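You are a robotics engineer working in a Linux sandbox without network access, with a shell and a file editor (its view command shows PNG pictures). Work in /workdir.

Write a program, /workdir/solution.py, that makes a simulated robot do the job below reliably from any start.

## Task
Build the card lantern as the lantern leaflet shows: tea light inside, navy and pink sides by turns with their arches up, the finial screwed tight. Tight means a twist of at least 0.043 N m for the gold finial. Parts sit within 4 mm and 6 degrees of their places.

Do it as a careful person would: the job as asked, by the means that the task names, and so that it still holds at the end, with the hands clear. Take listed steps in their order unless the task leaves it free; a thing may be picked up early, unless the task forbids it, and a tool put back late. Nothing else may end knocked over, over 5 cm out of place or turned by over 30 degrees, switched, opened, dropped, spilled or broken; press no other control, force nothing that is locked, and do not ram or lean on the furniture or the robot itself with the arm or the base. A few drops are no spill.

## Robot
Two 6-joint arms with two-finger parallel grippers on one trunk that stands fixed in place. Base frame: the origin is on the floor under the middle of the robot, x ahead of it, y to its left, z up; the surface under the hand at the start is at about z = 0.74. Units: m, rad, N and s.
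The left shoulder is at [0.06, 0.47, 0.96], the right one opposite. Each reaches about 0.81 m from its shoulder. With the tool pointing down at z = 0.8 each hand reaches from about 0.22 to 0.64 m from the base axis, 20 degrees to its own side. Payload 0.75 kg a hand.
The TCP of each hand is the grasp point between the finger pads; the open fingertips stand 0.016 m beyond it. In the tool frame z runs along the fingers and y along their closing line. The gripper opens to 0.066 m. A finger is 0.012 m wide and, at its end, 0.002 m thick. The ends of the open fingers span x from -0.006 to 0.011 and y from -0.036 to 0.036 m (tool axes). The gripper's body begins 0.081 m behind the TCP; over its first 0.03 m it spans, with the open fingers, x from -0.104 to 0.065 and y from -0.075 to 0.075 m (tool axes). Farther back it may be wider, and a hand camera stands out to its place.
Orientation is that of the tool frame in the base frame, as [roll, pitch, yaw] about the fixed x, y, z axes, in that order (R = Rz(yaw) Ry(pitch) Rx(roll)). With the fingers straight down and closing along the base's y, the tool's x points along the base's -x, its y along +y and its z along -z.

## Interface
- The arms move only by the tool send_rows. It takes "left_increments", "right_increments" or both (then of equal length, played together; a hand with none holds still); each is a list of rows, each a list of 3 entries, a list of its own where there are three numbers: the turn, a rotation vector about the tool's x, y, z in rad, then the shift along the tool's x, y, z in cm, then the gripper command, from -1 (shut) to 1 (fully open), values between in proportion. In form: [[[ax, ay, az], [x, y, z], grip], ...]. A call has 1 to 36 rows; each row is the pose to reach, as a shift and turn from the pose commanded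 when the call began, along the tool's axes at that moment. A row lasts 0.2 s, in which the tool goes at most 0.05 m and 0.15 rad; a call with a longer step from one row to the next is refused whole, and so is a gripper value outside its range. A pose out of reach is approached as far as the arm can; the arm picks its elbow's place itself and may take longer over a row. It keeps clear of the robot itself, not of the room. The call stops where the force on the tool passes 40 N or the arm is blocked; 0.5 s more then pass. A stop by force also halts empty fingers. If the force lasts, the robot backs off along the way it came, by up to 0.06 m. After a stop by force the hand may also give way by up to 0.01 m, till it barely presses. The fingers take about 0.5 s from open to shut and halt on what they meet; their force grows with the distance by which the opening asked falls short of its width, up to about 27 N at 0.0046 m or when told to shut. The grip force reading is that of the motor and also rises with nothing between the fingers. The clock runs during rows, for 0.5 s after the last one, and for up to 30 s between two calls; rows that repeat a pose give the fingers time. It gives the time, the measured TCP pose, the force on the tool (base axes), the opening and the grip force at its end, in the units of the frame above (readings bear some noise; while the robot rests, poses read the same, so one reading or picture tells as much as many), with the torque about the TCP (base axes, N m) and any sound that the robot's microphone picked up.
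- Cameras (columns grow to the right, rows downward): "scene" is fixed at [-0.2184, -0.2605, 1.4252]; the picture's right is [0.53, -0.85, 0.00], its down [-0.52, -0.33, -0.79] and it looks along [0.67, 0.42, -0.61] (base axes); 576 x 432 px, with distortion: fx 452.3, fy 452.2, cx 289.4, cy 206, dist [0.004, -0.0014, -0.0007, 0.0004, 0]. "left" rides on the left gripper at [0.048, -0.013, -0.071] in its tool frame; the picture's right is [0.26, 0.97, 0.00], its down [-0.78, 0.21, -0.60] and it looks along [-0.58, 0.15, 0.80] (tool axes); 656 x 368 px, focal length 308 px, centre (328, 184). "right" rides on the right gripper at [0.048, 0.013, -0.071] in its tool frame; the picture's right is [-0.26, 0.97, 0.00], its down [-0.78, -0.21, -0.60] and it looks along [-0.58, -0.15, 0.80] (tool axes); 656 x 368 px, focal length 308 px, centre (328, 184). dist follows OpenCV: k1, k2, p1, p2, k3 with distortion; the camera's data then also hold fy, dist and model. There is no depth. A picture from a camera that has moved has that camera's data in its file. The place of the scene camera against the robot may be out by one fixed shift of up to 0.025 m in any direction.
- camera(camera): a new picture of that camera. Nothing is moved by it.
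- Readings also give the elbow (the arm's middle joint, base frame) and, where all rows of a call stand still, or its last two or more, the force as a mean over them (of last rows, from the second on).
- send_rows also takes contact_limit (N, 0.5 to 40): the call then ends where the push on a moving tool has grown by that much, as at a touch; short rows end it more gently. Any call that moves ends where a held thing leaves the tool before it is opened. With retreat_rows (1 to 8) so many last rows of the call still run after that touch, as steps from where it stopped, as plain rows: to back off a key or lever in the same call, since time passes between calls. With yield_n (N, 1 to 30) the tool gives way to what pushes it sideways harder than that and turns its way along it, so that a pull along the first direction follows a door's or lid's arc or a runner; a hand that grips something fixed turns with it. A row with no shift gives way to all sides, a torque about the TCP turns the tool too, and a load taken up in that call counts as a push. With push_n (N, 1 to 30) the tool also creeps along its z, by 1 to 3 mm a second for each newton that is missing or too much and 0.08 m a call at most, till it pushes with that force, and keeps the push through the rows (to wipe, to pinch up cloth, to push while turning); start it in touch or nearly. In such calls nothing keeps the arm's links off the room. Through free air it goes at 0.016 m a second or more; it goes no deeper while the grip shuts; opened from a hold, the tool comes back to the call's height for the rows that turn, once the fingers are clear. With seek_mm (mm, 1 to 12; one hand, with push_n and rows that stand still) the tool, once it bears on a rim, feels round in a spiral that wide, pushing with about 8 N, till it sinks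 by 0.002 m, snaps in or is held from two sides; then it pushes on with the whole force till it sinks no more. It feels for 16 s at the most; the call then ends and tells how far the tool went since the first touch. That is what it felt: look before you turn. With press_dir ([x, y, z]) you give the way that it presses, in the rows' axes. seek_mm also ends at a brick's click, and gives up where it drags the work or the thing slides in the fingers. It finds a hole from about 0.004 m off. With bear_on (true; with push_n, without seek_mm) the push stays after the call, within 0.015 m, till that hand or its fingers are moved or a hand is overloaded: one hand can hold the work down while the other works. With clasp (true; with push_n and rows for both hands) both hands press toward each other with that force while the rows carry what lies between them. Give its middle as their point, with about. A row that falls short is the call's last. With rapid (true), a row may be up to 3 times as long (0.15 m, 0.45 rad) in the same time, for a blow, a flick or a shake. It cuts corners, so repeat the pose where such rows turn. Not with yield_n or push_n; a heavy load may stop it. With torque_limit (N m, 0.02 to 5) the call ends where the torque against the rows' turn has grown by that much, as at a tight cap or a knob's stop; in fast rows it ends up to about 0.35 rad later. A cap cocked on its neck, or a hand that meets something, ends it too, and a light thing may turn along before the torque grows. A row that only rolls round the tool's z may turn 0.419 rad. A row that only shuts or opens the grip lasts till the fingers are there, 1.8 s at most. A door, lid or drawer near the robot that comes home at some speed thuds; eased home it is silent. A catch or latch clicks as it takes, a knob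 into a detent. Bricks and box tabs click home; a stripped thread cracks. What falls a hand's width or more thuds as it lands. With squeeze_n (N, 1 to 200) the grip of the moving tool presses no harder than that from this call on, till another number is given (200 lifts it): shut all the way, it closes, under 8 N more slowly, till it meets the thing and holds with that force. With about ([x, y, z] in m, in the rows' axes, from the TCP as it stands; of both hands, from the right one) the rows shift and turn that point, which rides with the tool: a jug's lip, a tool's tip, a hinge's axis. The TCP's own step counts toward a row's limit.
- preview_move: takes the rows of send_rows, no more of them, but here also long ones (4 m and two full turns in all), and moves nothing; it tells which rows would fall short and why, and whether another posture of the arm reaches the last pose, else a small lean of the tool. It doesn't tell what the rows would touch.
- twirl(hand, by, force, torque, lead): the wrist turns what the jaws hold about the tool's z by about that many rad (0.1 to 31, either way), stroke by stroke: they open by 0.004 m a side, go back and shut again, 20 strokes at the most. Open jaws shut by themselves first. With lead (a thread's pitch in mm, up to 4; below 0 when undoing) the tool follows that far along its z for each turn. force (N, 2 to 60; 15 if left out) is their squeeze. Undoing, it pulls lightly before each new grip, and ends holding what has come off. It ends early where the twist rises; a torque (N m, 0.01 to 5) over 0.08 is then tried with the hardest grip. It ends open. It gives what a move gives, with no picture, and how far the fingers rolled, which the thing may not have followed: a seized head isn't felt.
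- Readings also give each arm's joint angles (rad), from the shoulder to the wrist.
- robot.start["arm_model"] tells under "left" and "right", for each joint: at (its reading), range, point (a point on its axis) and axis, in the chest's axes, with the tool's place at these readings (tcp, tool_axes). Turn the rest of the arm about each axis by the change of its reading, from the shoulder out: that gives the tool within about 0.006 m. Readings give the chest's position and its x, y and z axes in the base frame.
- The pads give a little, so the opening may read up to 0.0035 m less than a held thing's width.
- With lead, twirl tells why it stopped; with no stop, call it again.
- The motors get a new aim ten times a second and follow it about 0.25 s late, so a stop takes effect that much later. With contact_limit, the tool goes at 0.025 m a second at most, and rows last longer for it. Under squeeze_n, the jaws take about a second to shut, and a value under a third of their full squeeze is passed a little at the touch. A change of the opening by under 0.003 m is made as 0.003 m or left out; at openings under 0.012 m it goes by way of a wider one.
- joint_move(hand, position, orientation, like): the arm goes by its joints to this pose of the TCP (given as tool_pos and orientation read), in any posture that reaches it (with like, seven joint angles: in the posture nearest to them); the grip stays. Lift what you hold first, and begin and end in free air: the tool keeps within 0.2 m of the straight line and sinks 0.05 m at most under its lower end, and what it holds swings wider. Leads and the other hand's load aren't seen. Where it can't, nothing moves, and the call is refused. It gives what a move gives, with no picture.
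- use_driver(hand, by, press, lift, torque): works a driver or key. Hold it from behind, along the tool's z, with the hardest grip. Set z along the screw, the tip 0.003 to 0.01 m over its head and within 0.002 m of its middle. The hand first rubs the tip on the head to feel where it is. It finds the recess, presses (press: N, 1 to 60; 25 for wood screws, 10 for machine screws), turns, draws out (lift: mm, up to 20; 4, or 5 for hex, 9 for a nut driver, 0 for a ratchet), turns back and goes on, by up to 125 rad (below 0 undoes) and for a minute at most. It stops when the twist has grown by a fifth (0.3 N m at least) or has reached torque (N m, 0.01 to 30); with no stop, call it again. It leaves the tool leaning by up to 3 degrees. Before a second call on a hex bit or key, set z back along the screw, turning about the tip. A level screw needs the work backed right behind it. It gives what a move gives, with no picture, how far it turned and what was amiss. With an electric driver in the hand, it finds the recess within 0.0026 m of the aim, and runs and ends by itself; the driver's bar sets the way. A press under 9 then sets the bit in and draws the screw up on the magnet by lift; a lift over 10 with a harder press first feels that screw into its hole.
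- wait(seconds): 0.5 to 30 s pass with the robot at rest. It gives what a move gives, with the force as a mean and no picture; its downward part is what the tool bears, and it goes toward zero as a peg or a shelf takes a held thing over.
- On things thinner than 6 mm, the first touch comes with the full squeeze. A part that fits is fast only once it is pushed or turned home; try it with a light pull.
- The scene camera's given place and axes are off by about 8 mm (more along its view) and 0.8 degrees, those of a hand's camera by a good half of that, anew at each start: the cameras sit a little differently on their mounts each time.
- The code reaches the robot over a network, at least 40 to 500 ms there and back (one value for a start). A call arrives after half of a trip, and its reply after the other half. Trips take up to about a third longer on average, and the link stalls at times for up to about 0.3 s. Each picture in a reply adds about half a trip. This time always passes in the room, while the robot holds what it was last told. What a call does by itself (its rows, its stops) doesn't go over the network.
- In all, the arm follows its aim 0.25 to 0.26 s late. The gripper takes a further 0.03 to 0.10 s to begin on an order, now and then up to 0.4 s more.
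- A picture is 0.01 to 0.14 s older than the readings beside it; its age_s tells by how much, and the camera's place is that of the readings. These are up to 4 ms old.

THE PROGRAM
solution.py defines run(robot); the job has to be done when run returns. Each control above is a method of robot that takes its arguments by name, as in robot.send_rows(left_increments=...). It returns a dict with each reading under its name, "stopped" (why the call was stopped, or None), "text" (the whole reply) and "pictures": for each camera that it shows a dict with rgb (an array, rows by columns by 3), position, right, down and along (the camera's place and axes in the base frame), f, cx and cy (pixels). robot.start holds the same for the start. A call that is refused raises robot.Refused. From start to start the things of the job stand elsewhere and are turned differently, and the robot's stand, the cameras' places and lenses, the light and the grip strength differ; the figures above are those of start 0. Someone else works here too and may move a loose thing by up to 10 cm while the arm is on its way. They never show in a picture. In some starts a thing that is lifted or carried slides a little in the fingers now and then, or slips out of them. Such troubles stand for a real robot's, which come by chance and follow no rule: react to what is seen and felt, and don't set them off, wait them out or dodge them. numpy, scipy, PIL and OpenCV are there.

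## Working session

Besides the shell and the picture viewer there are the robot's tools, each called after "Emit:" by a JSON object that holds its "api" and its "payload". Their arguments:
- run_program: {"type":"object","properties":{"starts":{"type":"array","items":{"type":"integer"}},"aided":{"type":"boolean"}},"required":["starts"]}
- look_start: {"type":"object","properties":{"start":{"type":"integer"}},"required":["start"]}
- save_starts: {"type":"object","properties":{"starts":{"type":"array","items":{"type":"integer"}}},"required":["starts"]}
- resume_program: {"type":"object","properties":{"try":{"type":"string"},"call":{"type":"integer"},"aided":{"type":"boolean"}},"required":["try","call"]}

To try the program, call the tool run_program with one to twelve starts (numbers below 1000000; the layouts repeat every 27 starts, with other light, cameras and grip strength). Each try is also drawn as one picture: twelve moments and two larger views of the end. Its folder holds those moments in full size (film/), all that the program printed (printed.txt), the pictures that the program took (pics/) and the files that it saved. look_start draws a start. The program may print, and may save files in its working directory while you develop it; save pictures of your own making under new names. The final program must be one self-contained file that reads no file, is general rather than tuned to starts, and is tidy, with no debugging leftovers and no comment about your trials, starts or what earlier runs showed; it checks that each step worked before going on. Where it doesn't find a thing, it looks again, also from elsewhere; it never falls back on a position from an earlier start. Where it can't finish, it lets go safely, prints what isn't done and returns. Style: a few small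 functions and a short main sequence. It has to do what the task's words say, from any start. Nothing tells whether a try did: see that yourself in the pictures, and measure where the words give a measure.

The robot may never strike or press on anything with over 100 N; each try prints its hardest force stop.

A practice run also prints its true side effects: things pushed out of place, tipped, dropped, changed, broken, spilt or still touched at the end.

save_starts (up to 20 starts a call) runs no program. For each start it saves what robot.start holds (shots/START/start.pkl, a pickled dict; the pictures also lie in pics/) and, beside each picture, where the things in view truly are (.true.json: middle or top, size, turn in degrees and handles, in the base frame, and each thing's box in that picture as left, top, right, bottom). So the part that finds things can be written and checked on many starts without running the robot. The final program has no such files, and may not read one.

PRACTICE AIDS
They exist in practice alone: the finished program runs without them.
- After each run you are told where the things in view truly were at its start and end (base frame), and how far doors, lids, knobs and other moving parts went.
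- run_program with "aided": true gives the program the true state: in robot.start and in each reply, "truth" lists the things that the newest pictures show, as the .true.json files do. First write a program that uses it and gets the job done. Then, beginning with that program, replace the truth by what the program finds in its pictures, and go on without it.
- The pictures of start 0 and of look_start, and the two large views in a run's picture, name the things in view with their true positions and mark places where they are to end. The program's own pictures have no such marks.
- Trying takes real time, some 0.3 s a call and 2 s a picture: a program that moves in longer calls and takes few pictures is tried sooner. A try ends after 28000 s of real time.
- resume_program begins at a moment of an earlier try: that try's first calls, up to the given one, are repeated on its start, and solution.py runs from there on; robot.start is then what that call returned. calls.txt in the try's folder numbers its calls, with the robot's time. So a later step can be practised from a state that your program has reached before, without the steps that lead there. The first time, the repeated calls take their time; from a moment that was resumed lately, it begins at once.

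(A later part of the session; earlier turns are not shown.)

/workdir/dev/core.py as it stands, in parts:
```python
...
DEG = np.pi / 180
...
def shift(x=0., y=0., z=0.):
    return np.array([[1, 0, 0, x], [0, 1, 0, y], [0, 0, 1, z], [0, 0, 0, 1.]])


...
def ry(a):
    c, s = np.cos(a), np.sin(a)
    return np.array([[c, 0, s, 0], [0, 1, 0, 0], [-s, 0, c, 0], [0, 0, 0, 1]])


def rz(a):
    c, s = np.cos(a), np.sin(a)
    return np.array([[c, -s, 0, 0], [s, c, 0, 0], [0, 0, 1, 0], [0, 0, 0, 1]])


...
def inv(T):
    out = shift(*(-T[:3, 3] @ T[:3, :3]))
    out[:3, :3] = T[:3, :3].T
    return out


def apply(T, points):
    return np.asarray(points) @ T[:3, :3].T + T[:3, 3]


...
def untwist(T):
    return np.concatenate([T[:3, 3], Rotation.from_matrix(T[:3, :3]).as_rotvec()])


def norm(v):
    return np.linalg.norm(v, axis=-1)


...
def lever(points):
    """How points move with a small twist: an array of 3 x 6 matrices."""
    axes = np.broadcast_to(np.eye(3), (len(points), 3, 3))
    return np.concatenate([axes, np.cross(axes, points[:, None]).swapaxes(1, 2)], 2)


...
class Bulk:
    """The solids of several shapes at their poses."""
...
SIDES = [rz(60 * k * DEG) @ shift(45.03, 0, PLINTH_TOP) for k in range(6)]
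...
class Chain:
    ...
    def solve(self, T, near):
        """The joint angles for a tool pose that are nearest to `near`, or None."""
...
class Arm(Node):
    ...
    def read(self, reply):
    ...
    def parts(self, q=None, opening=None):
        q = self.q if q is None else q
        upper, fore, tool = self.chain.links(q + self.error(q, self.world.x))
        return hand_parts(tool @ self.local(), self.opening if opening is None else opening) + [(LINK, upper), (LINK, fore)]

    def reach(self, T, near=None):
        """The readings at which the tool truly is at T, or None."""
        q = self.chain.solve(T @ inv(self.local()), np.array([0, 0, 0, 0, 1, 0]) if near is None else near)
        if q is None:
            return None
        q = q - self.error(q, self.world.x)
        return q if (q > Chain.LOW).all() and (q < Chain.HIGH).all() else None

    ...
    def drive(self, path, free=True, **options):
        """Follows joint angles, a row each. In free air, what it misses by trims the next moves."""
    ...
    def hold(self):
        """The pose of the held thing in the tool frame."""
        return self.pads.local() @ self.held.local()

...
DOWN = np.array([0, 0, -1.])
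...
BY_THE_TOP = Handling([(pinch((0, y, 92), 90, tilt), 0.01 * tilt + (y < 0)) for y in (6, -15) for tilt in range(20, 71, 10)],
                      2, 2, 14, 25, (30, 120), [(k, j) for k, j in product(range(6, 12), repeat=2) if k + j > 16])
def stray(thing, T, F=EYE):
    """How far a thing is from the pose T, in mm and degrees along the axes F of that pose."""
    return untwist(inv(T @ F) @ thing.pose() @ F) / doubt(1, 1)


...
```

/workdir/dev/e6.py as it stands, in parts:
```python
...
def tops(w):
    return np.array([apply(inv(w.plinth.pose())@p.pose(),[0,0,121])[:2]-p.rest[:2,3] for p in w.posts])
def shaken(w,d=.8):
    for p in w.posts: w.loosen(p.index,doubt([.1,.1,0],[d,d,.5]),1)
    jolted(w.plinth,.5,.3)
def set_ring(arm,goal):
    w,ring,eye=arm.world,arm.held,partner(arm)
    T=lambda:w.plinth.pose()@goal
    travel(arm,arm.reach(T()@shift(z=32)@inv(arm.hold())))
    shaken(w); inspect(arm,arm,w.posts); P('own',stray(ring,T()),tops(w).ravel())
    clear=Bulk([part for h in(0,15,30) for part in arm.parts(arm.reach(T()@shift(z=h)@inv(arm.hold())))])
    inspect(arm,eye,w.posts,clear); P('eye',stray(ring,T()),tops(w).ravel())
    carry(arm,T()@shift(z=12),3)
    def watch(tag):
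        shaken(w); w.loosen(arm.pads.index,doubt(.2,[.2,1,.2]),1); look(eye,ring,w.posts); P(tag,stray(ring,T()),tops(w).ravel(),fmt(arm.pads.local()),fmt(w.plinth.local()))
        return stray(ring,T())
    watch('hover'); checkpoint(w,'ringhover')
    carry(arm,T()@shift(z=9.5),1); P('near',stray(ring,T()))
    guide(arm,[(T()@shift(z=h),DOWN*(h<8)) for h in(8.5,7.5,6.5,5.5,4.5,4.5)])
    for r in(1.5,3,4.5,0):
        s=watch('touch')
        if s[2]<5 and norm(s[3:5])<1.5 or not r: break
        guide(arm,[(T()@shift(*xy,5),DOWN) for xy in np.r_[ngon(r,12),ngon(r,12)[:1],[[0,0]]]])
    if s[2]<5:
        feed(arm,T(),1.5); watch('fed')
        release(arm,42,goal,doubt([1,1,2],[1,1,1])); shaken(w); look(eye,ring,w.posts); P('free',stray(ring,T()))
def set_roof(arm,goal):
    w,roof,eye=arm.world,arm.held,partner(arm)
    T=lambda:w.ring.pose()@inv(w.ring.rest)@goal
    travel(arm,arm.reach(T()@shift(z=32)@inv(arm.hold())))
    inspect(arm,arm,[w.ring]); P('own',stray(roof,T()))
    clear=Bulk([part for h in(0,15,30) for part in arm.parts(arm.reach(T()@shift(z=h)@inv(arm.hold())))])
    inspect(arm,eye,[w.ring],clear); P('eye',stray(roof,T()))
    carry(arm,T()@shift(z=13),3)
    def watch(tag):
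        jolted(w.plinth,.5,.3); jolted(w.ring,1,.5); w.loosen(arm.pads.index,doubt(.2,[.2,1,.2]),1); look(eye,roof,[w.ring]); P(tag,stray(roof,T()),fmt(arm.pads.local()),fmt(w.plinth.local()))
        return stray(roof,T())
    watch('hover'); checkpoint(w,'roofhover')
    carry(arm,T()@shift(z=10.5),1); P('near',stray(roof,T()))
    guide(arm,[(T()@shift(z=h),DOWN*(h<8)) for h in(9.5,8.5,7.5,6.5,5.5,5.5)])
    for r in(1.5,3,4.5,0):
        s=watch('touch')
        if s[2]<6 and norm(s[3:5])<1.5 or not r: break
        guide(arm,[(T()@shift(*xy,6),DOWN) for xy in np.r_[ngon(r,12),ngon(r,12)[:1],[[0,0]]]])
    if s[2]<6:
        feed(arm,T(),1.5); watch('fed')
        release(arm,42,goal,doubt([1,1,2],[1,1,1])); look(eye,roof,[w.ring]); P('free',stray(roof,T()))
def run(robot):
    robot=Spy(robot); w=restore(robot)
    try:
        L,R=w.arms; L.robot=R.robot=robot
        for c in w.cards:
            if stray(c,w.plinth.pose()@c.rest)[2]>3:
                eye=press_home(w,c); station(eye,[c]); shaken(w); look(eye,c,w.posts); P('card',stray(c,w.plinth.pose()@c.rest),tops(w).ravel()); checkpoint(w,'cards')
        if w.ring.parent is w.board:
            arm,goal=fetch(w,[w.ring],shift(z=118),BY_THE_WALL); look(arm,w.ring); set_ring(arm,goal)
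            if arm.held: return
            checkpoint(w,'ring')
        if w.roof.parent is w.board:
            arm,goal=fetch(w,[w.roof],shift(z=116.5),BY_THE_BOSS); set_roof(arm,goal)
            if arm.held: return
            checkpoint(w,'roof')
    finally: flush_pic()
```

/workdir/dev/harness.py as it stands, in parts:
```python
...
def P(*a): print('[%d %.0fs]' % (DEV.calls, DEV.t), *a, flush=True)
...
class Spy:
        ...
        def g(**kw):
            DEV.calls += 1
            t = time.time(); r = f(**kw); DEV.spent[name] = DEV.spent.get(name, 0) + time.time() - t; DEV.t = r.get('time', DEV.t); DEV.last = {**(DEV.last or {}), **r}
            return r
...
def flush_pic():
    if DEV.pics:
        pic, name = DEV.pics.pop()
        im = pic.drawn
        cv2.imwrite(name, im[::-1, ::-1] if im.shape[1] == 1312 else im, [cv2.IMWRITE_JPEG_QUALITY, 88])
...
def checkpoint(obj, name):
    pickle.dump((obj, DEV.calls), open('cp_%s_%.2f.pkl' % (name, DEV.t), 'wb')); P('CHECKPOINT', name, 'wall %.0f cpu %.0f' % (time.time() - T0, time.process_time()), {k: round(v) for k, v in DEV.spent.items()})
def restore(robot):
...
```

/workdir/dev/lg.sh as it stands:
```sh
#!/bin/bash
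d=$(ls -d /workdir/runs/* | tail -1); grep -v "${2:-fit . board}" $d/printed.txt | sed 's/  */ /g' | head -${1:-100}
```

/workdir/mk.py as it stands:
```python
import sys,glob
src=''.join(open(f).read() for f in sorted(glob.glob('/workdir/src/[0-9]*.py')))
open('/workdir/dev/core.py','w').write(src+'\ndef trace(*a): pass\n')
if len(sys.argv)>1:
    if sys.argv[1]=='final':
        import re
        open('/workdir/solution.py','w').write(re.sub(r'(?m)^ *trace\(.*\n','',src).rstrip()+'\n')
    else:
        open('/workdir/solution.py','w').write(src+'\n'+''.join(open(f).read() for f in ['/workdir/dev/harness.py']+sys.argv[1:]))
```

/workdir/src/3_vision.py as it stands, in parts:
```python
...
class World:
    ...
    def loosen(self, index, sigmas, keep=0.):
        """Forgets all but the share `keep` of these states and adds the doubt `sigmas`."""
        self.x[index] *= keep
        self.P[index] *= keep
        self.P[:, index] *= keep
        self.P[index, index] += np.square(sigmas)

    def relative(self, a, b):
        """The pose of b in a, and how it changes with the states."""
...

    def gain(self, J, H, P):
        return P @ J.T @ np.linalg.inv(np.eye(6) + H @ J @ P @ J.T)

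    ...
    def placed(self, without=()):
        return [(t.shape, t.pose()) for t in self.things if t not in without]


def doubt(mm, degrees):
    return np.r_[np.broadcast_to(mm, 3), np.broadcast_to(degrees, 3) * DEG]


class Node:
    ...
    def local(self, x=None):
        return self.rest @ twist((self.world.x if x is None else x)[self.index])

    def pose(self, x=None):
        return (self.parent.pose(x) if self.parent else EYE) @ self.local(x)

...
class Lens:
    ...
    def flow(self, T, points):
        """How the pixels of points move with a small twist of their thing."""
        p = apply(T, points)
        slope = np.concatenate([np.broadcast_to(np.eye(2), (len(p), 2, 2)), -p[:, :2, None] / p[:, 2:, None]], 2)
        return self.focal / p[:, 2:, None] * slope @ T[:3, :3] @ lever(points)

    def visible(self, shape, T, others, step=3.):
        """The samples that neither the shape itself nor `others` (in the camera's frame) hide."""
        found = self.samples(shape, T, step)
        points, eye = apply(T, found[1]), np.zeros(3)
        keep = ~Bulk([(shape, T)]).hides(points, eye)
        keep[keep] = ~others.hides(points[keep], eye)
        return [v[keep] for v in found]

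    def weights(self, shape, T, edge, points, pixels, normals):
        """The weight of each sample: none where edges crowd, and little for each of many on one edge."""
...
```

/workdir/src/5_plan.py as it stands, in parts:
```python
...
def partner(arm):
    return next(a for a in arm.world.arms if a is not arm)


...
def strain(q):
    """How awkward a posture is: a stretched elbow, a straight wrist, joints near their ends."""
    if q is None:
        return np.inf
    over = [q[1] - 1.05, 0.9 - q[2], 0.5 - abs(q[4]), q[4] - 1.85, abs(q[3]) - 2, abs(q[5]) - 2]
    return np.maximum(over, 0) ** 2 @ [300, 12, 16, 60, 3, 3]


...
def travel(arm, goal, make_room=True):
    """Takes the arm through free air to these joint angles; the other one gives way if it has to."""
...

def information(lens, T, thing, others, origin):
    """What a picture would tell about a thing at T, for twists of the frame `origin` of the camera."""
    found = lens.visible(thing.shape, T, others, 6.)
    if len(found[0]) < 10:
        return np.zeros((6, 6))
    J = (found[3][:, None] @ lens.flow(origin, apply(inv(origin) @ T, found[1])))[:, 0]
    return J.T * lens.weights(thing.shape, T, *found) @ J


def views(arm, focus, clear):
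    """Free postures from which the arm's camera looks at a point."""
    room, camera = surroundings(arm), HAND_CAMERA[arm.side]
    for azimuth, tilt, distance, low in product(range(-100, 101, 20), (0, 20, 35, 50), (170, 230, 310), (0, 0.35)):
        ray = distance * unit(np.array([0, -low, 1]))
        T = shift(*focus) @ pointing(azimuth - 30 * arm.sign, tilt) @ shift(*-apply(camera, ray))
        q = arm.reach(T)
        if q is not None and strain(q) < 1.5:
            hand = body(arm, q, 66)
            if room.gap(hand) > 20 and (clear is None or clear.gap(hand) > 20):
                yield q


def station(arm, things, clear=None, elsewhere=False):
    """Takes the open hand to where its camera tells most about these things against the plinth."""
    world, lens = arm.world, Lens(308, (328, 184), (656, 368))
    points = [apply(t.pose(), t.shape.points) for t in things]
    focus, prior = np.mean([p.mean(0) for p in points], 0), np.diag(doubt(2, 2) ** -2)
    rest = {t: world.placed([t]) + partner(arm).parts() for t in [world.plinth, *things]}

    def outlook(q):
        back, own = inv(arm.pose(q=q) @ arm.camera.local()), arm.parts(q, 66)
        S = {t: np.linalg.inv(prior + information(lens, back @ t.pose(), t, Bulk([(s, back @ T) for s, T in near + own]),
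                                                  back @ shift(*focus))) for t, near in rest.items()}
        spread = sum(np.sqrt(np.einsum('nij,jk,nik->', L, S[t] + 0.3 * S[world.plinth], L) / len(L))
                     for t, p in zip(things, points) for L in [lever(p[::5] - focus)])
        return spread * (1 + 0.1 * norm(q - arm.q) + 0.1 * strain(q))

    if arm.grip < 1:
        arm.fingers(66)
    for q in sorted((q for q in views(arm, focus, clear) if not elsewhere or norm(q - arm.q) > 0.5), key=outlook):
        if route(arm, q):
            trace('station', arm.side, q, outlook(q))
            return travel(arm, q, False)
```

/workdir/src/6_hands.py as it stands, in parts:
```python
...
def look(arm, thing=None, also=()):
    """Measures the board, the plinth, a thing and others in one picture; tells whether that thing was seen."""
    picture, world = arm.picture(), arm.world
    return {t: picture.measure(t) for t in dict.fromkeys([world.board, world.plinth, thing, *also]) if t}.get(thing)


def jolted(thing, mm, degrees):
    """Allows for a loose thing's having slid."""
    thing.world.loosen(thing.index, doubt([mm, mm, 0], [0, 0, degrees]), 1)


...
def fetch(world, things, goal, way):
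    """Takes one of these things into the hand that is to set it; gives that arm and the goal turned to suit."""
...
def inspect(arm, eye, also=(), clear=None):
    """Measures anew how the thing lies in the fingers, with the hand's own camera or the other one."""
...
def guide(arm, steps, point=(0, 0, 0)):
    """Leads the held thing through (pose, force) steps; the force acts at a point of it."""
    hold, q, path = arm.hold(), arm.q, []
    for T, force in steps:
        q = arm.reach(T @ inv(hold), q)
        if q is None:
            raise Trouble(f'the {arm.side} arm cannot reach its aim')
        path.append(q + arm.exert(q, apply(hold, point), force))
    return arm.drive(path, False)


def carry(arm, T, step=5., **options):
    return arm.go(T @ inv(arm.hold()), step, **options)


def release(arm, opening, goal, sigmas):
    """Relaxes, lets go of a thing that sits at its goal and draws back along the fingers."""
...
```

View /workdir/runs/031_start0/film.png

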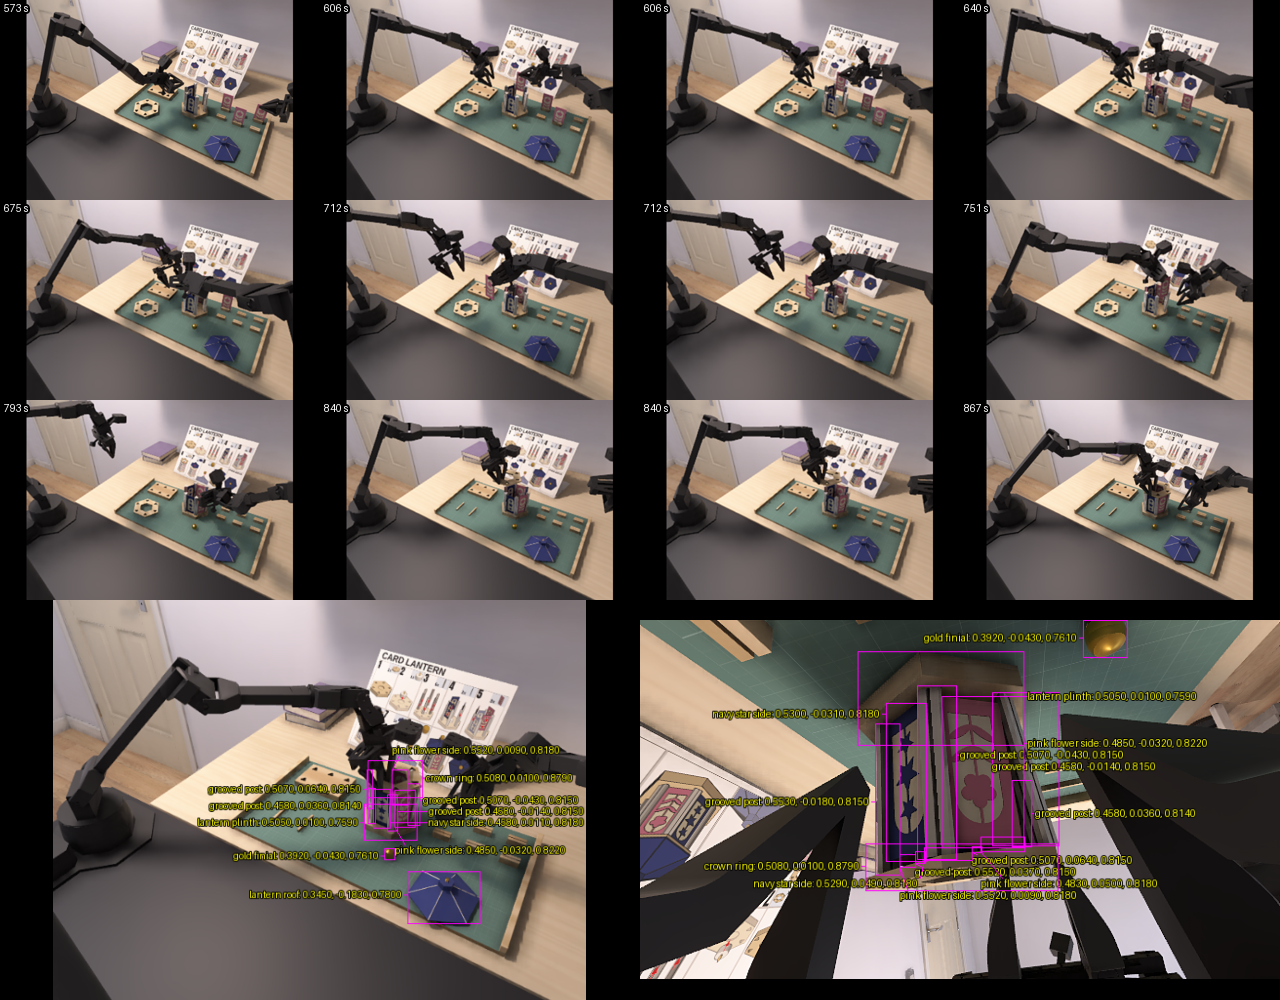

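```bash
cd /workdir
python - <<'EOF'
def sub(f,a,b):
    s=open(f).read(); assert s.count(a)==1,(f,a,s.count(a)); open(f,'w').write(s.replace(a,b))
s=open('src/5_plan.py').read()
a=s.index('    points = [apply(t.pose(), t.shape.points)'); b=s.index('    if arm.grip < 1:')
s=s[:a]+'''    focus = np.mean([apply(t.pose(), t.shape.points).mean(0) for t in things], 0)
    targets = [(t, lever(t.shape.points[::5]), world.covariance(world.plinth, t)) for t in things]
    targets.append((world.plinth, lever(apply(inv(world.plinth.pose()), [focus])), np.diag(doubt(1, 0.3) ** 2)))
    rest = {t: world.placed([t]) + partner(arm).parts() for t, _, _ in targets}

    def outlook(q):
        back, own, spread = inv(arm.pose(q=q) @ arm.camera.local()), arm.parts(q, 66), 0
        for t, L, S in targets:
            H = information(lens, back @ t.pose(), t.shape, Bulk([(s, back @ T) for s, T in rest[t] + own]))
            spread += np.sqrt(np.einsum('nij,jk,nik->', L, np.linalg.solve(np.eye(6) + S @ H, S), L) / len(L))
        return spread * (1 + 0.1 * norm(q - arm.q) + 0.1 * strain(q))

'''+s[b:]
a=s.index('def information'); b=s.index('def views')
s=s[:a]+'''def information(lens, T, shape, others):
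    """What a picture would tell about the pose of a shape at T."""
    found = lens.visible(shape, T, others, 6.)
    if len(found[0]) < 10:
        return np.zeros((6, 6))
    J = (found[3][:, None] @ lens.flow(T, found[1]))[:, 0]
    return J.T * lens.weights(shape, T, *found) @ J


'''+s[b:]
s=s.replace("(0, 20, 35, 50), (170, 230, 310), (0, 0.35))","(-10, 5, 20, 35, 50), (170, 230, 310), (0, 0.35))")
open('src/5_plan.py','w').write(s)
sub('src/3_vision.py',"    def gain(self","""    def covariance(self, a, b):
        J = self.relative(a, b)[1]
        return J @ self.P @ J.T

    def gain(self""")
sub('src/6_hands.py',"""    return arm.drive(path, False)
""","""    return arm.drive(path, not any(np.any(force) for _, force in steps))
""")
EOF
cat > dev/e5.py <<'EOF'
REPEAT=3
def set_card(arm,goal):
    w,card,eye=arm.world,arm.held,partner(arm)
    A,B=[min(w.posts,key=lambda p:norm(p.local()[:3,3]-apply(goal,[0,y,0]))) for y in(26,-26)]
    side=lambda:w.plinth.pose()@goal
    def at(n,e,h,psi): return side()@shift(n,e,h)@rz(psi*DEG)@shift(0,-23,0)
    def groove(p,h):
        T=inv(side())@p.pose(); c=apply(T,[0,0,h+14]); return c[:2]-[0,5.5*np.sign(c[1])]
    def shaken():
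        for p in (A,B): w.loosen(p.index,doubt([.15,.15,.05],[1.8,1.8,1.5]))
        jolted(w.plinth,.5,.3)
    def watch(tag):
        shaken()
        w.loosen(arm.pads.index, doubt([0.2, 0.05, 0.2], [0.2, .5, 0.2]), 1)
        look(eye,card,(A,B)); return show(tag)
    def show(tag):
        T=inv(side())@card.pose()
        a,b=apply(T,[[0,23,0],[0,-23,0]]); ga,gb=groove(A,a[2]),groove(B,b[2])
        P(tag,'A',a.round(1),'gA',ga.round(1),'B',b[:2].round(1),'gB',gb.round(1),'GAP %.1f'%(ga[1]-gb[1]),'rot',(untwist(T)[3:]/DEG).round(1),'pl',(untwist(w.plinth.local())[[0,1,5]]/[1,1,DEG]).round(1))
        return ga[1]-gb[1]
    o=1 if goal[:2,0]@goal[:2,3]>0 else -1
    s=min((o,-o),key=lambda s:strain(arm.reach(at(0,27,122,22*s)@inv(arm.hold())))+0.3*(s!=o))
    Y=22*s
    travel(arm,arm.reach(at(0,16,122,Y)@inv(arm.hold())))
    clear=Bulk([part for h in(120,70,30) for part in arm.parts(arm.reach(at(0,23,h,0)@inv(arm.hold())))]+arm.parts())
    shaken()
    inspect(arm,eye,(A,B),clear); show('hover')
    Z=0*DOWN
    def rock(h0,h1,cycles):
        guide(arm,[(side()@shift(z=-7)@ry(min(2.8/(h+7),3*DEG)*np.sin(2*np.pi*cycles*f))@shift(z=h+7),Z) for f in np.linspace(0,1,int(14*cycles)+1)[1:] for h in[h0+(h1-h0)*f]]+[(side()@shift(z=h1),Z)])
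    for rep in range(REPEAT):
        n0=groove(A,95)[0]
        if rep: carry(arm,at(0,16,122,Y),5)
        carry(arm,at(n0-s,min(16,groove(A,107)[1]-4),95,Y),3)
        guide(arm,[(at(n0-s,e,95,Y),Z) for e in np.linspace(17,25,6)]+[(at(n0+n*s,25.5,95,Y),Z) for n in np.linspace(-.5,2,4)]
              +[(at(n0+2*s*y/Y,27,95,y),Z) for y in np.linspace(Y,0,9)]+[(at(n0*(1-f),27-4*f,95-5*f,0),Z) for f in np.linspace(0,1,4)]); watch('door')
        rock(90,52,1); watch('mid')
        for k in range(3):
            rock(52,30,1.5)
            if watch('low')<42.3: break
            rock(30,52,1)
        else: P('STUCK'); return
        if rep<REPEAT-1: carry(arm,at(0,23,120,0),6)
    release(arm,14,goal,doubt([.3,.5,12],[1,1,1]))
    shaken(); look(eye,card,(A,B)); show('free')
def run(robot):
    robot=Spy(robot); w=restore(robot)
    try:
        L,R=w.arms; L.robot=R.robot=robot
        for k in(5,3,1,0,2,4)[sum(c.parent is w.plinth for c in w.cards):]:
            if L.held or R.held:
                arm=L if L.held else R; goal=min((SIDES[k]@t for t in BY_THE_TOP.turns),key=lambda g:strain(arm.reach(w.plinth.pose()@g@shift(z=60)@inv(arm.hold()))))
            else:
                arm,goal=fetch(w,[c for c in w.cards[1-k%2::2] if c.parent is w.board],SIDES[k],BY_THE_TOP)
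                checkpoint(w,'held')
            set_card(arm,goal)
            if arm.held: break
            checkpoint(w,'card')
    finally: flush_pic()
EOF
python mk.py dev/e0.py dev/e5.py
```

```text
(no output)
```

Emit:
{"api": "resume_program", "payload": {"try": "028_start0", "call": 244}}

```text
start 0: the program ran to its end; ended at 889 s after 126 calls; force stops 0; side effects: none; picture: runs/032_start0/film.png
truly, at the start (base frame, m): grooved post middle [0.518, 0.171, 0.81], turned -60.0 degrees; grooved post middle [0.518, 0.223, 0.81], turned -60.0 degrees; grooved post middle [0.518, 0.275, 0.81], turned -60.0 degrees; grooved post middle [0.576, 0.171, 0.81], turned -60.0 degrees; grooved post middle [0.576, 0.223, 0.81], turned -60.0 degrees; grooved post middle [0.576, 0.275, 0.81], turned -60.0 degrees; navy star side middle [0.514, -0.12, 0.8], turned -90.0 degrees; pink flower side middle [0.514, -0.196, 0.8], turned -90.0 degrees; navy star side middle [0.514, -0.272, 0.8], turned -90.0 degrees; pink flower side middle [0.58, -0.12, 0.8], turned -90.0 degrees; navy star side middle [0.58, -0.196, 0.8], turned -90.0 degrees; pink flower side middle [0.58, -0.272, 0.8], turned -90.0 degrees; battery tea light middle [0.365, 0.052, 0.768], turned -90.0 degrees; crown ring middle [0.385, 0.215, 0.762], turned -90.0 degrees; lantern roof middle [0.347, -0.183, 0.78], turned 177.0 degrees; gold finial middle [0.394, -0.042, 0.761], turned 132.0 degrees
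truly, at the end (base frame, m): grooved post middle [0.55, -0.016, 0.814], turned -151.0 degrees; grooved post middle [0.46, -0.014, 0.814], turned -151.0 degrees; grooved post middle [0.503, -0.04, 0.814], turned -91.0 degrees; grooved post middle [0.506, 0.063, 0.814], turned -151.0 degrees; grooved post middle [0.458, 0.036, 0.814], turned 29.0 degrees; grooved post middle [0.549, 0.037, 0.814], turned -91.0 degrees; navy star side middle [0.526, -0.029, 0.818], turned -151.0 degrees; pink flower side middle [0.482, 0.05, 0.818], turned -152.0 degrees; navy star side middle [0.459, 0.011, 0.818], turned -91.0 degrees; pink flower side middle [0.48, -0.028, 0.818], turned -31.0 degrees; navy star side middle [0.527, 0.048, 0.818], turned -31.0 degrees; pink flower side middle [0.549, 0.01, 0.818], turned -90.0 degrees; crown ring middle [0.385, 0.215, 0.762], turned -90.0 degrees; lantern roof middle [0.346, -0.183, 0.78], turned 176.0 degrees; gold finial middle [0.393, -0.042, 0.761], turned 132.0 degrees; lantern plinth middle [0.504, 0.01, 0.759], turned -91.0 degrees
fit r board 0.73 m0 [ 0.02 -0.04 -0.02][-0.01 -0.   -0.  ]
[357 862s]   fit r plinth 0.87 m0 [ 0.13  0.03 -0.01][-0.    0.   -0.05]
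[357 862s]   fit r card3 0.85 m2 [ 0.08 -0.02 -0.27][-0.19  0.06 -0.13]
[357 862s]   fit r post2 0.83 m0 [0.09 0.02 0.04][-0.38 -0.14 -0.62]
[357 862s]   fit r post1 0.86 m0 [ 0.02 -0.05 -0.  ][-0.12 -0.29 -0.2 ]
[357 862s] low A [-0.  22.7 26.7] gA [ 0.3 20.6] B [ -0.2 -23.3] gB [  0.2 -20.4] GAP 41.0 rot [-0.2  0.4 -0.2] pl [ 2.   0.7 -0.9]
[362 875s]   fit r board 0.70 m0 [ 0.1  -0.    0.01][ 0.   -0.01 -0.02]
[362 875s]   fit r plinth 0.78 m0 [ 0.05 -0.19  0.01][ 0.    0.01 -0.  ]
[362 875s]   fit r card3 0.81 m1 [ 0.03 -0.18 -0.45][ 0.08 -0.06  0.07]
[362 875s]   fit r post2 0.81 m2 [0.12 0.04 0.05][-0.67 -0.39 -1.71]
[362 875s]   fit r post1 0.91 m1 [ 0.01 -0.05  0.02][-1.5   0.48 -0.97]
[362 875s] door A [ 0.8 22.5 91. ] gA [ 1.3 21.2] B [  0.8 -23.5] gB [  0.6 -23.3] GAP 44.5 rot [ 0.3 -0.3 -0.1] pl [ 2.   0.5 -1. ]
[364 879s]   fit r board 0.68 m0 [ 0.07 -0.01  0.  ][-0.   -0.   -0.01]
[364 879s]   fit r plinth 0.80 m0 [ 0.05 -0.06 -0.05][0.   0.   0.06]
[364 879s]   fit r card3 0.82 m1 [-0.13  0.24  0.32][0.09 0.04 0.1 ]
[364 879s]   fit r post2 0.79 m1 [0.1  0.04 0.01][-0.96 -0.36 -1.06]
[364 879s]   fit r post1 0.89 m0 [-0.02 -0.08 -0.02][-0.54 -0.53 -0.03]
[364 879s] mid A [ 1.1 22.9 52.9] gA [ 1.1 20.8] B [  0.9 -23.1] gB [  0.8 -20.7] GAP 41.5 rot [ 0.2  0.1 -0.2] pl [ 2.   0.5 -1. ]
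[366 884s]   fit r board 0.78 m0 [0.04 0.03 0.02][ 0.01 -0.   -0.01]
[366 884s]   fit r plinth 0.88 m0 [-0.14  0.13  0.01][ 0.    0.01 -0.01]
[366 884s]   fit r card3 0.83 m1 [ 0.2  -0.35  0.07][-0.19 -0.   -0.03]
[366 884s]   fit r post2 0.84 m0 [-0.01 -0.01  0.03][ 0.11 -0.82 -0.19]
[366 884s]   fit r post1 0.90 m1 [-0.   -0.17 -0.01][ 0.03  0.11 -0.02]
[366 884s] low A [-1.  23.8 29.7] gA [-0.1 21.1] B [ -0.9 -22.2] gB [ -0.1 -20.4] GAP 41.5 rot [-0.2  0.3  0.2] pl [ 1.8  0.6 -1. ]
[370 889s]   fit r board 0.80 m0 [0.06 0.04 0.03][ 0.01 -0.   -0.01]
[370 889s]   fit r plinth 0.83 m0 [0.06 0.07 0.05][-0.   0.   0.1]
[370 889s]   fit r card3 0.86 m1 [-0.09 -0.17  0.37][ 0.03  0.08 -0.69]
[370 889s]   fit r post2 0.87 m0 [0.13 0.03 0.04][-0.06  0.09 -0.36]
[370 889s]   fit r post1 0.92 m0 [ 0.04 -0.06  0.01][ 0.02 -0.01 -0.1 ]
[370 889s] free A [ 0.2 22.9  0.3] gA [ 0.  20.4] B [ -0.3 -23.1] gB [ -0.  -20.5] GAP 40.9 rot [ 0.   0.1 -0.6] pl [ 1.9  0.8 -1. ]
[370 889s] CHECKPOINT card wall 652 cpu 20 {'send_rows': 600, 'camera': 29}
```

```bash
cd /workdir; dev/lg.sh 200 "  fit"
```

```text
[244 575s] restored /workdir/runs/028_start0/cp_held_575.70.pkl 0.01400000000000091
[246 582s] station left [-0.74 0.47 1.36 -0.09 0.97 0.12] 1.7607719957389925
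[248 590s] hover A [ 1.1 19.8 126.6] gA [-0.5 20.8] B [-16.3 -22.7] gB [ -0.1 -20.8] GAP 41.6 rot [ 2.4 -0.4 -22.2] pl [ 2.4 1.3 -1.1]
[251 598s] door A [ 3.5 24.4 99.2] gA [ 2.2 21.9] B [ 3. -21.6] gB [ 0.1 -21.1] GAP 42.9 rot [ 0.5 -0.9 -0.7] pl [ 2.3 1.6 -1.1]
[253 602s] mid A [ 0.2 22.2 50.1] gA [-0.2 20.7] B [ 0.2 -23.8] gB [ -0.2 -20.3] GAP 41.0 rot [-0.4 0.1 0. ] pl [ 2.3 1.5 -1.1]
[255 607s] low A [-0.1 22.4 23.3] gA [-0.2 20.5] B [ -0.2 -23.6] gB [ -0.3 -20.6] GAP 41.2 rot [ 0.3 0.5 -0.1] pl [ 2.4 1.3 -1.2]
[260 621s] door A [ 0.4 24. 99.5] gA [-0. 21.4] B [ 0.2 -22. ] gB [ 1.4 -21.7] GAP 43.1 rot [ 0.3 -0.2 -0.2] pl [ 2.3 1.2 -1.1]
[262 625s] mid A [-0.2 21.6 49.7] gA [-0.4 20.4] B [ -0.2 -24.4] gB [ -0.3 -21.1] GAP 41.4 rot [-0.6 -0.2 -0.1] pl [ 2.4 1.2 -1.1]
[264 631s] low A [ 0.3 21.7 23. ] gA [-0.2 20.6] B [ 0.4 -24.3] gB [ -0.2 -20.6] GAP 41.2 rot [-0.7 -0.3 0.2] pl [ 2.7 1.3 -1.1]
[269 645s] door A [ -0.5 25.7 100.1] gA [ 2.7 25.6] B [ -0.5 -20.3] gB [ -0.1 -20.2] GAP 45.8 rot [ 0.9 0. -0.1] pl [ 2.7 1.1 -1. ]
[271 649s] mid A [-0.4 22.1 50.2] gA [ 2.3 22.6] B [ -0.6 -23.9] gB [ -0.6 -20.7] GAP 43.3 rot [-0.2 0.1 -0.2] pl [ 2.6 1.2 -1. ]
[273 654s] low A [ 0.1 21.9 26.1] gA [ 0. 20.6] B [ -0.1 -24.1] gB [ 0. -21.3] GAP 41.9 rot [ 0.4 0.7 -0.2] pl [ 2.6 1.1 -1. ]
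[277 659s] free A [-0.5 22.6 0. ] gA [-0. 20.5] B [ 0.3 -23.4] gB [ -0.1 -20.5] GAP 41.0 rot [-0.2 0.1 1. ] pl [ 2.6 1.1 -1. ]
[277 659s] CHECKPOINT card wall 191 cpu 6 {'send_rows': 171, 'camera': 8}
[277 659s] PLAN 1.0 card1 right [-0. 1. 96.] az 89 tilt 50 -> right [-0. 1. 96.] az 30 tilt 50
[282 668s] grab card1 0.5
[283 671s] CHECKPOINT held wall 206 cpu 8 {'send_rows': 184, 'camera': 9}
[285 682s] station left [-0.54 0.23 1.96 -0.76 0.57 1.19] 1.709735411808803
[287 687s] hover A [ 1.1 16.4 122.5] gA [-0. 20.6] B [ 18. -26.4] gB [ 0.2 -20.4] GAP 41.0 rot [ 0.2 0.1 21.6] pl [ 2.1 1.2 -1.1]
[290 695s] door A [ -0.6 24.9 100.6] gA [ 0.2 22.2] B [ -0.5 -21.1] gB [ 0.5 -20.7] GAP 42.9 rot [0.7 0.2 0.2] pl [ 2.3 1.2 -1.2]
[292 699s] mid A [-0.3 21.5 48.9] gA [ 0.3 20.6] B [ -0.3 -24.5] gB [ 0.1 -21.6] GAP 42.2 rot [-0.4 -0.1 -0. ] pl [ 2.5 1. -1.1]
[294 704s] low A [-0.2 24.3 32.3] gA [ 0.2 21.5] B [ -0. -21.7] gB [ 0.3 -20.6] GAP 42.1 rot [0.4 0.1 0.2] pl [ 2.4 1.2 -1.1]
[299 718s] door A [-1.2 23.2 96.3] gA [-0.6 20.6] B [ -0.9 -22.8] gB [ -0.4 -20.8] GAP 41.4 rot [0.5 0.1 0.4] pl [ 2.2 1.3 -1.2]
[301 722s] mid A [-1.1 20.4 47.3] gA [-0.2 20.4] B [ -1.3 -25.6] gB [ -0.1 -22.8] GAP 43.2 rot [-0.6 0.4 -0.3] pl [ 2.3 1.3 -1.2]
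[303 727s] low A [-0.1 24.6 32.4] gA [ 0.4 21.9] B [ -0.4 -21.4] gB [ -0.1 -20.6] GAP 42.5 rot [ 0.2 0.3 -0.4] pl [ 2.3 1.2 -1.1]
[306 736s] low A [-0.8 22.9 30.3] gA [-0.2 20.5] B [ -0.9 -23.1] gB [ -0.3 -20.6] GAP 41.1 rot [-0.2 -0.1 -0.1] pl [ 2.3 0.9 -0.8]
[311 749s] door A [-0.4 23.8 97.3] gA [-0.8 20.8] B [ -0.1 -22.2] gB [ -0.2 -20.5] GAP 41.3 rot [ 0.5 -0.2 0.4] pl [ 2.3 0.9 -0.9]
[313 753s] mid A [-0.3 21.4 48. ] gA [-0.5 20.5] B [ 0.1 -24.6] gB [ -0.4 -21.6] GAP 42.1 rot [-0.5 -0.2 0.5] pl [ 1.9 1.5 -1. ]
[315 758s] low A [ 0.4 24.4 30. ] gA [ 0.1 21.6] B [ 0.3 -21.6] gB [ -0.1 -20.4] GAP 42.0 rot [ 0.1 -0.3 -0.1] pl [ 2.1 1.2 -0.9]
[319 763s] free A [-0.1 22.9 0.3] gA [-0. 20.3] B [ 0.1 -23.1] gB [ -0. -20.5] GAP 40.8 rot [ 0.1 -0. 0.3] pl [ 2.2 1.1 -0.9]
[319 763s] CHECKPOINT card wall 412 cpu 13 {'send_rows': 377, 'camera': 18}
[319 763s] PLAN 5.0 card3 right [ -0. -20. 96.] az 89 tilt 50 -> left [ -0. -19. 97.] az -30 tilt 40
[324 777s] grab card3 0.5
[326 787s] station left [-0.17 -0.28 2.34 -1.03 1.13 1.84] 1.77655290516305
[334 803s] grab card3 0.5
[336 807s] CHECKPOINT held wall 468 cpu 16 {'send_rows': 429, 'camera': 20}
[339 816s] station right [ 0.5 0.45 1.37 0.63 1.08 -1.25] 1.625175348637446
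[341 822s] hover A [ -0.5 16.2 121.7] gA [-0.3 20.2] B [-18. -26.4] gB [ -0.1 -20.7] GAP 41.0 rot [ 0. -0.1 -22.3] pl [ 2. 0.6 -0.9]
[344 829s] door A [-0.6 24.2 93.6] gA [ 0.1 21.4] B [ -0.6 -21.8] gB [ -0.1 -20.6] GAP 41.9 rot [ 0.2 -0.1 -0. ] pl [ 1.7 0.7 -1. ]
[346 833s] mid A [ 0.6 23. 52.7] gA [ 0.3 20.4] B [ 0.5 -23. ] gB [ 0.4 -20.6] GAP 41.0 rot [ 0.4 -0.2 -0.1] pl [ 1.9 0.6 -0.8]
[348 839s] low A [-0.9 22.8 29.9] gA [-0.1 20.5] B [ -0.8 -23.2] gB [ -0.1 -20.5] GAP 41.0 rot [-0.3 0.3 0.1] pl [ 1.8 0.8 -0.8]
[353 852s] door A [ 0.9 23.3 95.7] gA [ 2.3 23.4] B [ 1.2 -22.7] gB [ 0. -22.8] GAP 46.2 rot [ 0.5 -0.2 0.3] pl [ 1.8 0.7 -0.9]
[355 856s] mid A [ 0.9 23.1 51.5] gA [ 0.8 20.4] B [ 1.1 -22.9] gB [ 0.9 -20.7] GAP 41.1 rot [ 0.2 -0.1 0.2] pl [ 1.8 0.6 -0.8]
[357 862s] low A [-0. 22.7 26.7] gA [ 0.3 20.6] B [ -0.2 -23.3] gB [ 0.2 -20.4] GAP 41.0 rot [-0.2 0.4 -0.2] pl [ 2. 0.7 -0.9]
[362 875s] door A [ 0.8 22.5 91. ] gA [ 1.3 21.2] B [ 0.8 -23.5] gB [ 0.6 -23.3] GAP 44.5 rot [ 0.3 -0.3 -0.1] pl [ 2. 0.5 -1. ]
[364 879s] mid A [ 1.1 22.9 52.9] gA [ 1.1 20.8] B [ 0.9 -23.1] gB [ 0.8 -20.7] GAP 41.5 rot [ 0.2 0.1 -0.2] pl [ 2. 0.5 -1. ]
[366 884s] low A [-1. 23.8 29.7] gA [-0.1 21.1] B [ -0.9 -22.2] gB [ -0.1 -20.4] GAP 41.5 rot [-0.2 0.3 0.2] pl [ 1.8 0.6 -1. ]
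[370 889s] free A [ 0.2 22.9 0.3] gA [ 0. 20.4] B [ -0.3 -23.1] gB [ -0. -20.5] GAP 40.9 rot [ 0. 0.1 -0.6] pl [ 1.9 0.8 -1. ]
[370 889s] CHECKPOINT card wall 652 cpu 20 {'send_rows': 600, 'camera': 29}
```

```bash
cd /workdir
python - <<'EOF'
s=open('dev/e6.py').read()
s=s.replace("    for p in w.posts: w.loosen(p.index,doubt([.1,.1,0],[d,d,.5]),1)","    for p in w.posts: w.loosen(p.index,doubt([.15,.15,.05],[d,d,1.5]))")
s=s.replace("""    shaken(w); inspect(arm,arm,w.posts); P('own',stray(ring,T()),tops(w).ravel())
""","    shaken(w)\n")
s=s.replace("""    carry(arm,T()@shift(z=12),3)
""","""    carry(arm,T()@shift(z=15),3)
""").replace("""    carry(arm,T()@shift(z=9.5),1); P('near',stray(ring,T()))
""","""    for h in(12,10): carry(arm,T()@shift(z=h),1); P('near',stray(ring,T()))
""").replace("""    carry(arm,T()@shift(z=13),3)
""","""    carry(arm,T()@shift(z=16),3)
""").replace("""    carry(arm,T()@shift(z=10.5),1); P('near',stray(roof,T()))
""","""    for h in(13,11): carry(arm,T()@shift(z=h),1); P('near',stray(roof,T()))
""").replace(" look(arm,w.ring); set_ring"," set_ring")
open('dev/e6.py','w').write(s)
EOF
python mk.py dev/e0.py dev/e6.py
```

```text
(no output)
```

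Emit:
{"api": "resume_program", "payload": {"try": "032_start0", "call": 370}}

```text
start 0: the program crashed; ended at 937 s after 25 calls; force stops 0; side effects: none; picture: runs/033_start0/film.png
truly, at the start (base frame, m): grooved post middle [0.518, 0.171, 0.81], turned -60.0 degrees; grooved post middle [0.518, 0.223, 0.81], turned -60.0 degrees; grooved post middle [0.518, 0.275, 0.81], turned -60.0 degrees; grooved post middle [0.576, 0.171, 0.81], turned -60.0 degrees; grooved post middle [0.576, 0.223, 0.81], turned -60.0 degrees; grooved post middle [0.576, 0.275, 0.81], turned -60.0 degrees; navy star side middle [0.514, -0.12, 0.8], turned -90.0 degrees; pink flower side middle [0.514, -0.196, 0.8], turned -90.0 degrees; navy star side middle [0.514, -0.272, 0.8], turned -90.0 degrees; pink flower side middle [0.58, -0.12, 0.8], turned -90.0 degrees; navy star side middle [0.58, -0.196, 0.8], turned -90.0 degrees; pink flower side middle [0.58, -0.272, 0.8], turned -90.0 degrees; battery tea light middle [0.365, 0.052, 0.768], turned -90.0 degrees; crown ring middle [0.385, 0.215, 0.762], turned -90.0 degrees; lantern roof middle [0.347, -0.183, 0.78], turned 177.0 degrees; gold finial middle [0.394, -0.042, 0.761], turned 132.0 degrees
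truly, at the end (base frame, m): grooved post middle [0.549, -0.017, 0.814], turned -152.0 degrees; grooved post middle [0.459, -0.015, 0.814], turned -152.0 degrees; grooved post middle [0.502, -0.041, 0.814], turned -92.0 degrees; grooved post middle [0.506, 0.062, 0.814], turned -150.0 degrees; grooved post middle [0.457, 0.036, 0.814], turned 28.0 degrees; grooved post middle [0.548, 0.035, 0.814], turned -91.0 degrees; navy star side middle [0.458, 0.011, 0.818], turned -92.0 degrees; pink flower side middle [0.479, -0.029, 0.818], turned -32.0 degrees; navy star side middle [0.527, 0.047, 0.818], turned -31.0 degrees; pink flower side middle [0.548, 0.008, 0.818], turned -91.0 degrees; crown ring middle [0.503, 0.009, 0.871], turned 148.0 degrees; lantern roof middle [0.415, -0.222, 0.78], turned -180.0 degrees; gold finial middle [0.393, -0.042, 0.761], turned 132.0 degrees; lantern plinth middle [0.503, 0.009, 0.759], turned -92.0 degrees; lantern project board middle [0.456, 0.009, 0.754], turned -90.0 degrees; lantern leaflet middle [0.837, 0.061, 0.873], turned -101.0 degrees
7 926s]  feed [-0.22 -0.36 -0.52  0.   -0.02 -0.19]
[388 926s]   fit r board 0.73 m0 [-0.01 -0.03 -0.02][-0.01  0.   -0.  ]
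[388 926s]   fit r plinth 0.80 m1 [ 0.44 -0.16  0.03][0.   0.01 0.13]
[388 926s]   fit r ring 0.78 m3 [-0.43  0.08  0.16][ 0.02  0.09 -0.  ]
[388 926s]   fit r post0 0.72 m1 [-0.02 -0.02  0.  ][-0.27  0.22  1.04]
[388 926s]   fit r post1 0.88 m0 [-0.01 -0.06 -0.05][-0.11  0.09  0.12]
[388 926s]   fit r post2 0.89 m0 [ 0.07 -0.03 -0.05][-0.1  -0.02 -0.35]
[388 926s]   fit r post4 0.83 m0 [ 0.    0.02 -0.01][-0.05  0.15 -0.25]
[388 926s]   fit r post5 0.48 m1 [-0.03  0.01 -0.03][-0.19 -0.06  1.04]
[388 926s] fed [-0.2  -0.38 -0.28  0.03  0.07 -0.32] [-0.46  0.52 -0.17  0.21 -0.11 -0.17 -0.    0.    0.12 -0.33  0.    0.  ] [0.68 0.19 0.26][-0.46 -0.08  0.12] [1.45 0.06 0.04][-0.    0.   -1.28]
[392 930s]   fit r board 0.75 m0 [-0.15 -0.05 -0.06][-0.01  0.   -0.  ]
[392 930s]   fit r plinth 0.74 m0 [-0.29  0.01  0.06][-0.   -0.01  0.  ]
[392 930s]   fit r ring 0.85 m1 [-0.46  0.55  0.03][ 0.08  0.05 -0.14]
[392 930s]   fit r post0 0.85 m0 [-0.02 -0.02 -0.  ][0.05 0.2  0.94]
[392 930s]   fit r post1 0.88 m0 [ 0.   -0.02 -0.02][0.03 0.21 0.37]
[392 930s]   fit r post2 0.88 m1 [ 0.08 -0.01 -0.02][ 0.24 -0.01 -1.15]
[392 930s]   fit r post3 0.61 m2 [0.01 0.02 0.  ][ 0.46 -0.5  -1.47]
[392 930s]   fit r post4 0.86 m0 [ 0.    0.01 -0.01][-0.13 -0.03 -0.06]
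[392 930s]   fit r post5 0.57 m0 [ 0.   -0.   -0.01][ 0.22 -0.01 -0.29]
[392 930s] free [-0.44  0.57  0.08  0.09  0.06 -0.12]
[392 930s] CHECKPOINT ring wall 614 cpu 6 {'send_rows': 53, 'camera': 4}
[392 930s] PLAN 0.7 roof right [-0. -6. 56.] az -3 tilt 30 -> right [-0. -6. 56.] az 30 tilt 30
[395 937s]   fit r plinth 0.79 m3 [0.98 0.64 1.54][ 0.22 -0.04 -0.08]
[395 937s]   fit r roof 0.35 m20 [-8.76  3.21  0.03][-0.05 -0.15  1.43]
Traceback (most recent call last):
  File "solution.py", line 1279, in run
    arm,goal=fetch(w,[w.roof],shift(z=116.5),BY_THE_BOSS); set_roof(arm,goal)
             ~~~~~^^^^^^^^^^^^^^^^^^^^^^^^^^^^^^^^^^^^^^^
  File "solution.py", line 977, in fetch
    pick(arm, thing, G, way)
    ~~~~^^^^^^^^^^^^^^^^^^^^
  File "solution.py", line 938, in pick
    raise Trouble(f'the {thing.name} is not where it was')
lantern.Trouble: the roof is not where it was
```

```bash
cd /workdir; dev/lg.sh 200 "  fit"; dev/lg.sh 400 zzz | grep "fit . r"
```

```text
[370 889s] restored /workdir/runs/032_start0/cp_card_889.20.pkl 0.006
[370 889s] PLAN 0.6 ring left [44. -6. 14.] az 30 tilt 20 -> left [44. -6. 14.] az -90 tilt 20
[375 900s] grab ring 28.6
[378 913s] station right [ 0.66 0.24 1.67 0.25 0.95 -0.63] 2.9066798528335664
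[380 917s] eye [-0.36 -0.51 30.06 0.07 0.37 0.32] [-0.51 -0.09 0.01 0.27 -0.21 0.32 -0.32 -0.78 0.09 -0.31 -0.47 -0.17]
[382 919s] hover [ 1.25 1.46 12.54 0.14 -0.17 0.1 ] [-0.3 0.28 0.28 0.82 0.15 0.73 0.28 -0.16 0.05 -0.02 -0.16 0.2 ] [0.89 0.03 0.24][-0.45 -0.02 0.14] [1.48 0.03 0.04][-0. 0. -1.5]
[382 919s] CHECKPOINT ringhover wall 588 cpu 5 {'send_rows': 30, 'camera': 2}
[383 920s] near [ 1.66 -0.21 7.02 -0.1 -0.2 -0.17]
[384 922s] near [-0.45 -0.17 11.5 -0.17 0.02 -0.16]
[386 924s] touch [ 0.26 -0.89 2.46 -0.33 -0.29 -0.02] [-0.23 0.22 0.07 -0.09 -0.14 -0.13 -0. 0. 0.41 -0.09 0. 0. ] [ 0.77 -0.09 0.37][-0.38 -0.06 0.09] [1.01 0.14 0.04][-0. 0. -1.41]
[387 926s] feed [-0.22 -0.36 -0.52 0. -0.02 -0.19]
[388 926s] fed [-0.2 -0.38 -0.28 0.03 0.07 -0.32] [-0.46 0.52 -0.17 0.21 -0.11 -0.17 -0. 0. 0.12 -0.33 0. 0. ] [0.68 0.19 0.26][-0.46 -0.08 0.12] [1.45 0.06 0.04][-0. 0. -1.28]
[392 930s] free [-0.44 0.57 0.08 0.09 0.06 -0.12]
[392 930s] CHECKPOINT ring wall 614 cpu 6 {'send_rows': 53, 'camera': 4}
[392 930s] PLAN 0.7 roof right [-0. -6. 56.] az -3 tilt 30 -> right [-0. -6. 56.] az 30 tilt 30
Traceback (most recent call last):
 File "solution.py", line 1279, in run
 arm,goal=fetch(w,[w.roof],shift(z=116.5),BY_THE_BOSS); set_roof(arm,goal)
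 ~~~~~^^^^^^^^^^^^^^^^^^^^^^^^^^^^^^^^^^^^^^^
 File "solution.py", line 977, in fetch
 pick(arm, thing, G, way)
 ~~~~^^^^^^^^^^^^^^^^^^^^
 File "solution.py", line 938, in pick
 raise Trouble(f'the {thing.name} is not where it was')
lantern.Trouble: the roof is not where it was
[373 897s] fit l ring 0.93 m1 [-0.38 0.33 0.16][-0.09 -0.03 -0.13]
[380 917s] fit r ring 0.92 m1 [-0.6 -1.11 -0.32][-0.04 0.49 0.02]
[382 919s] fit r ring 0.91 m0 [ 0.12 0.24 -0.02][ 0.05 -0.01 -0.02]
[386 924s] fit r ring 0.88 m1 [ 0.29 0.22 -0.21][ 0.05 -0.09 0.02]
[388 926s] fit r ring 0.78 m3 [-0.43 0.08 0.16][ 0.02 0.09 -0. ]
[392 930s] fit r ring 0.85 m1 [-0.46 0.55 0.03][ 0.08 0.05 -0.14]
[395 937s] fit r roof 0.35 m20 [-8.76 3.21 0.03][-0.05 -0.15 1.43]
```

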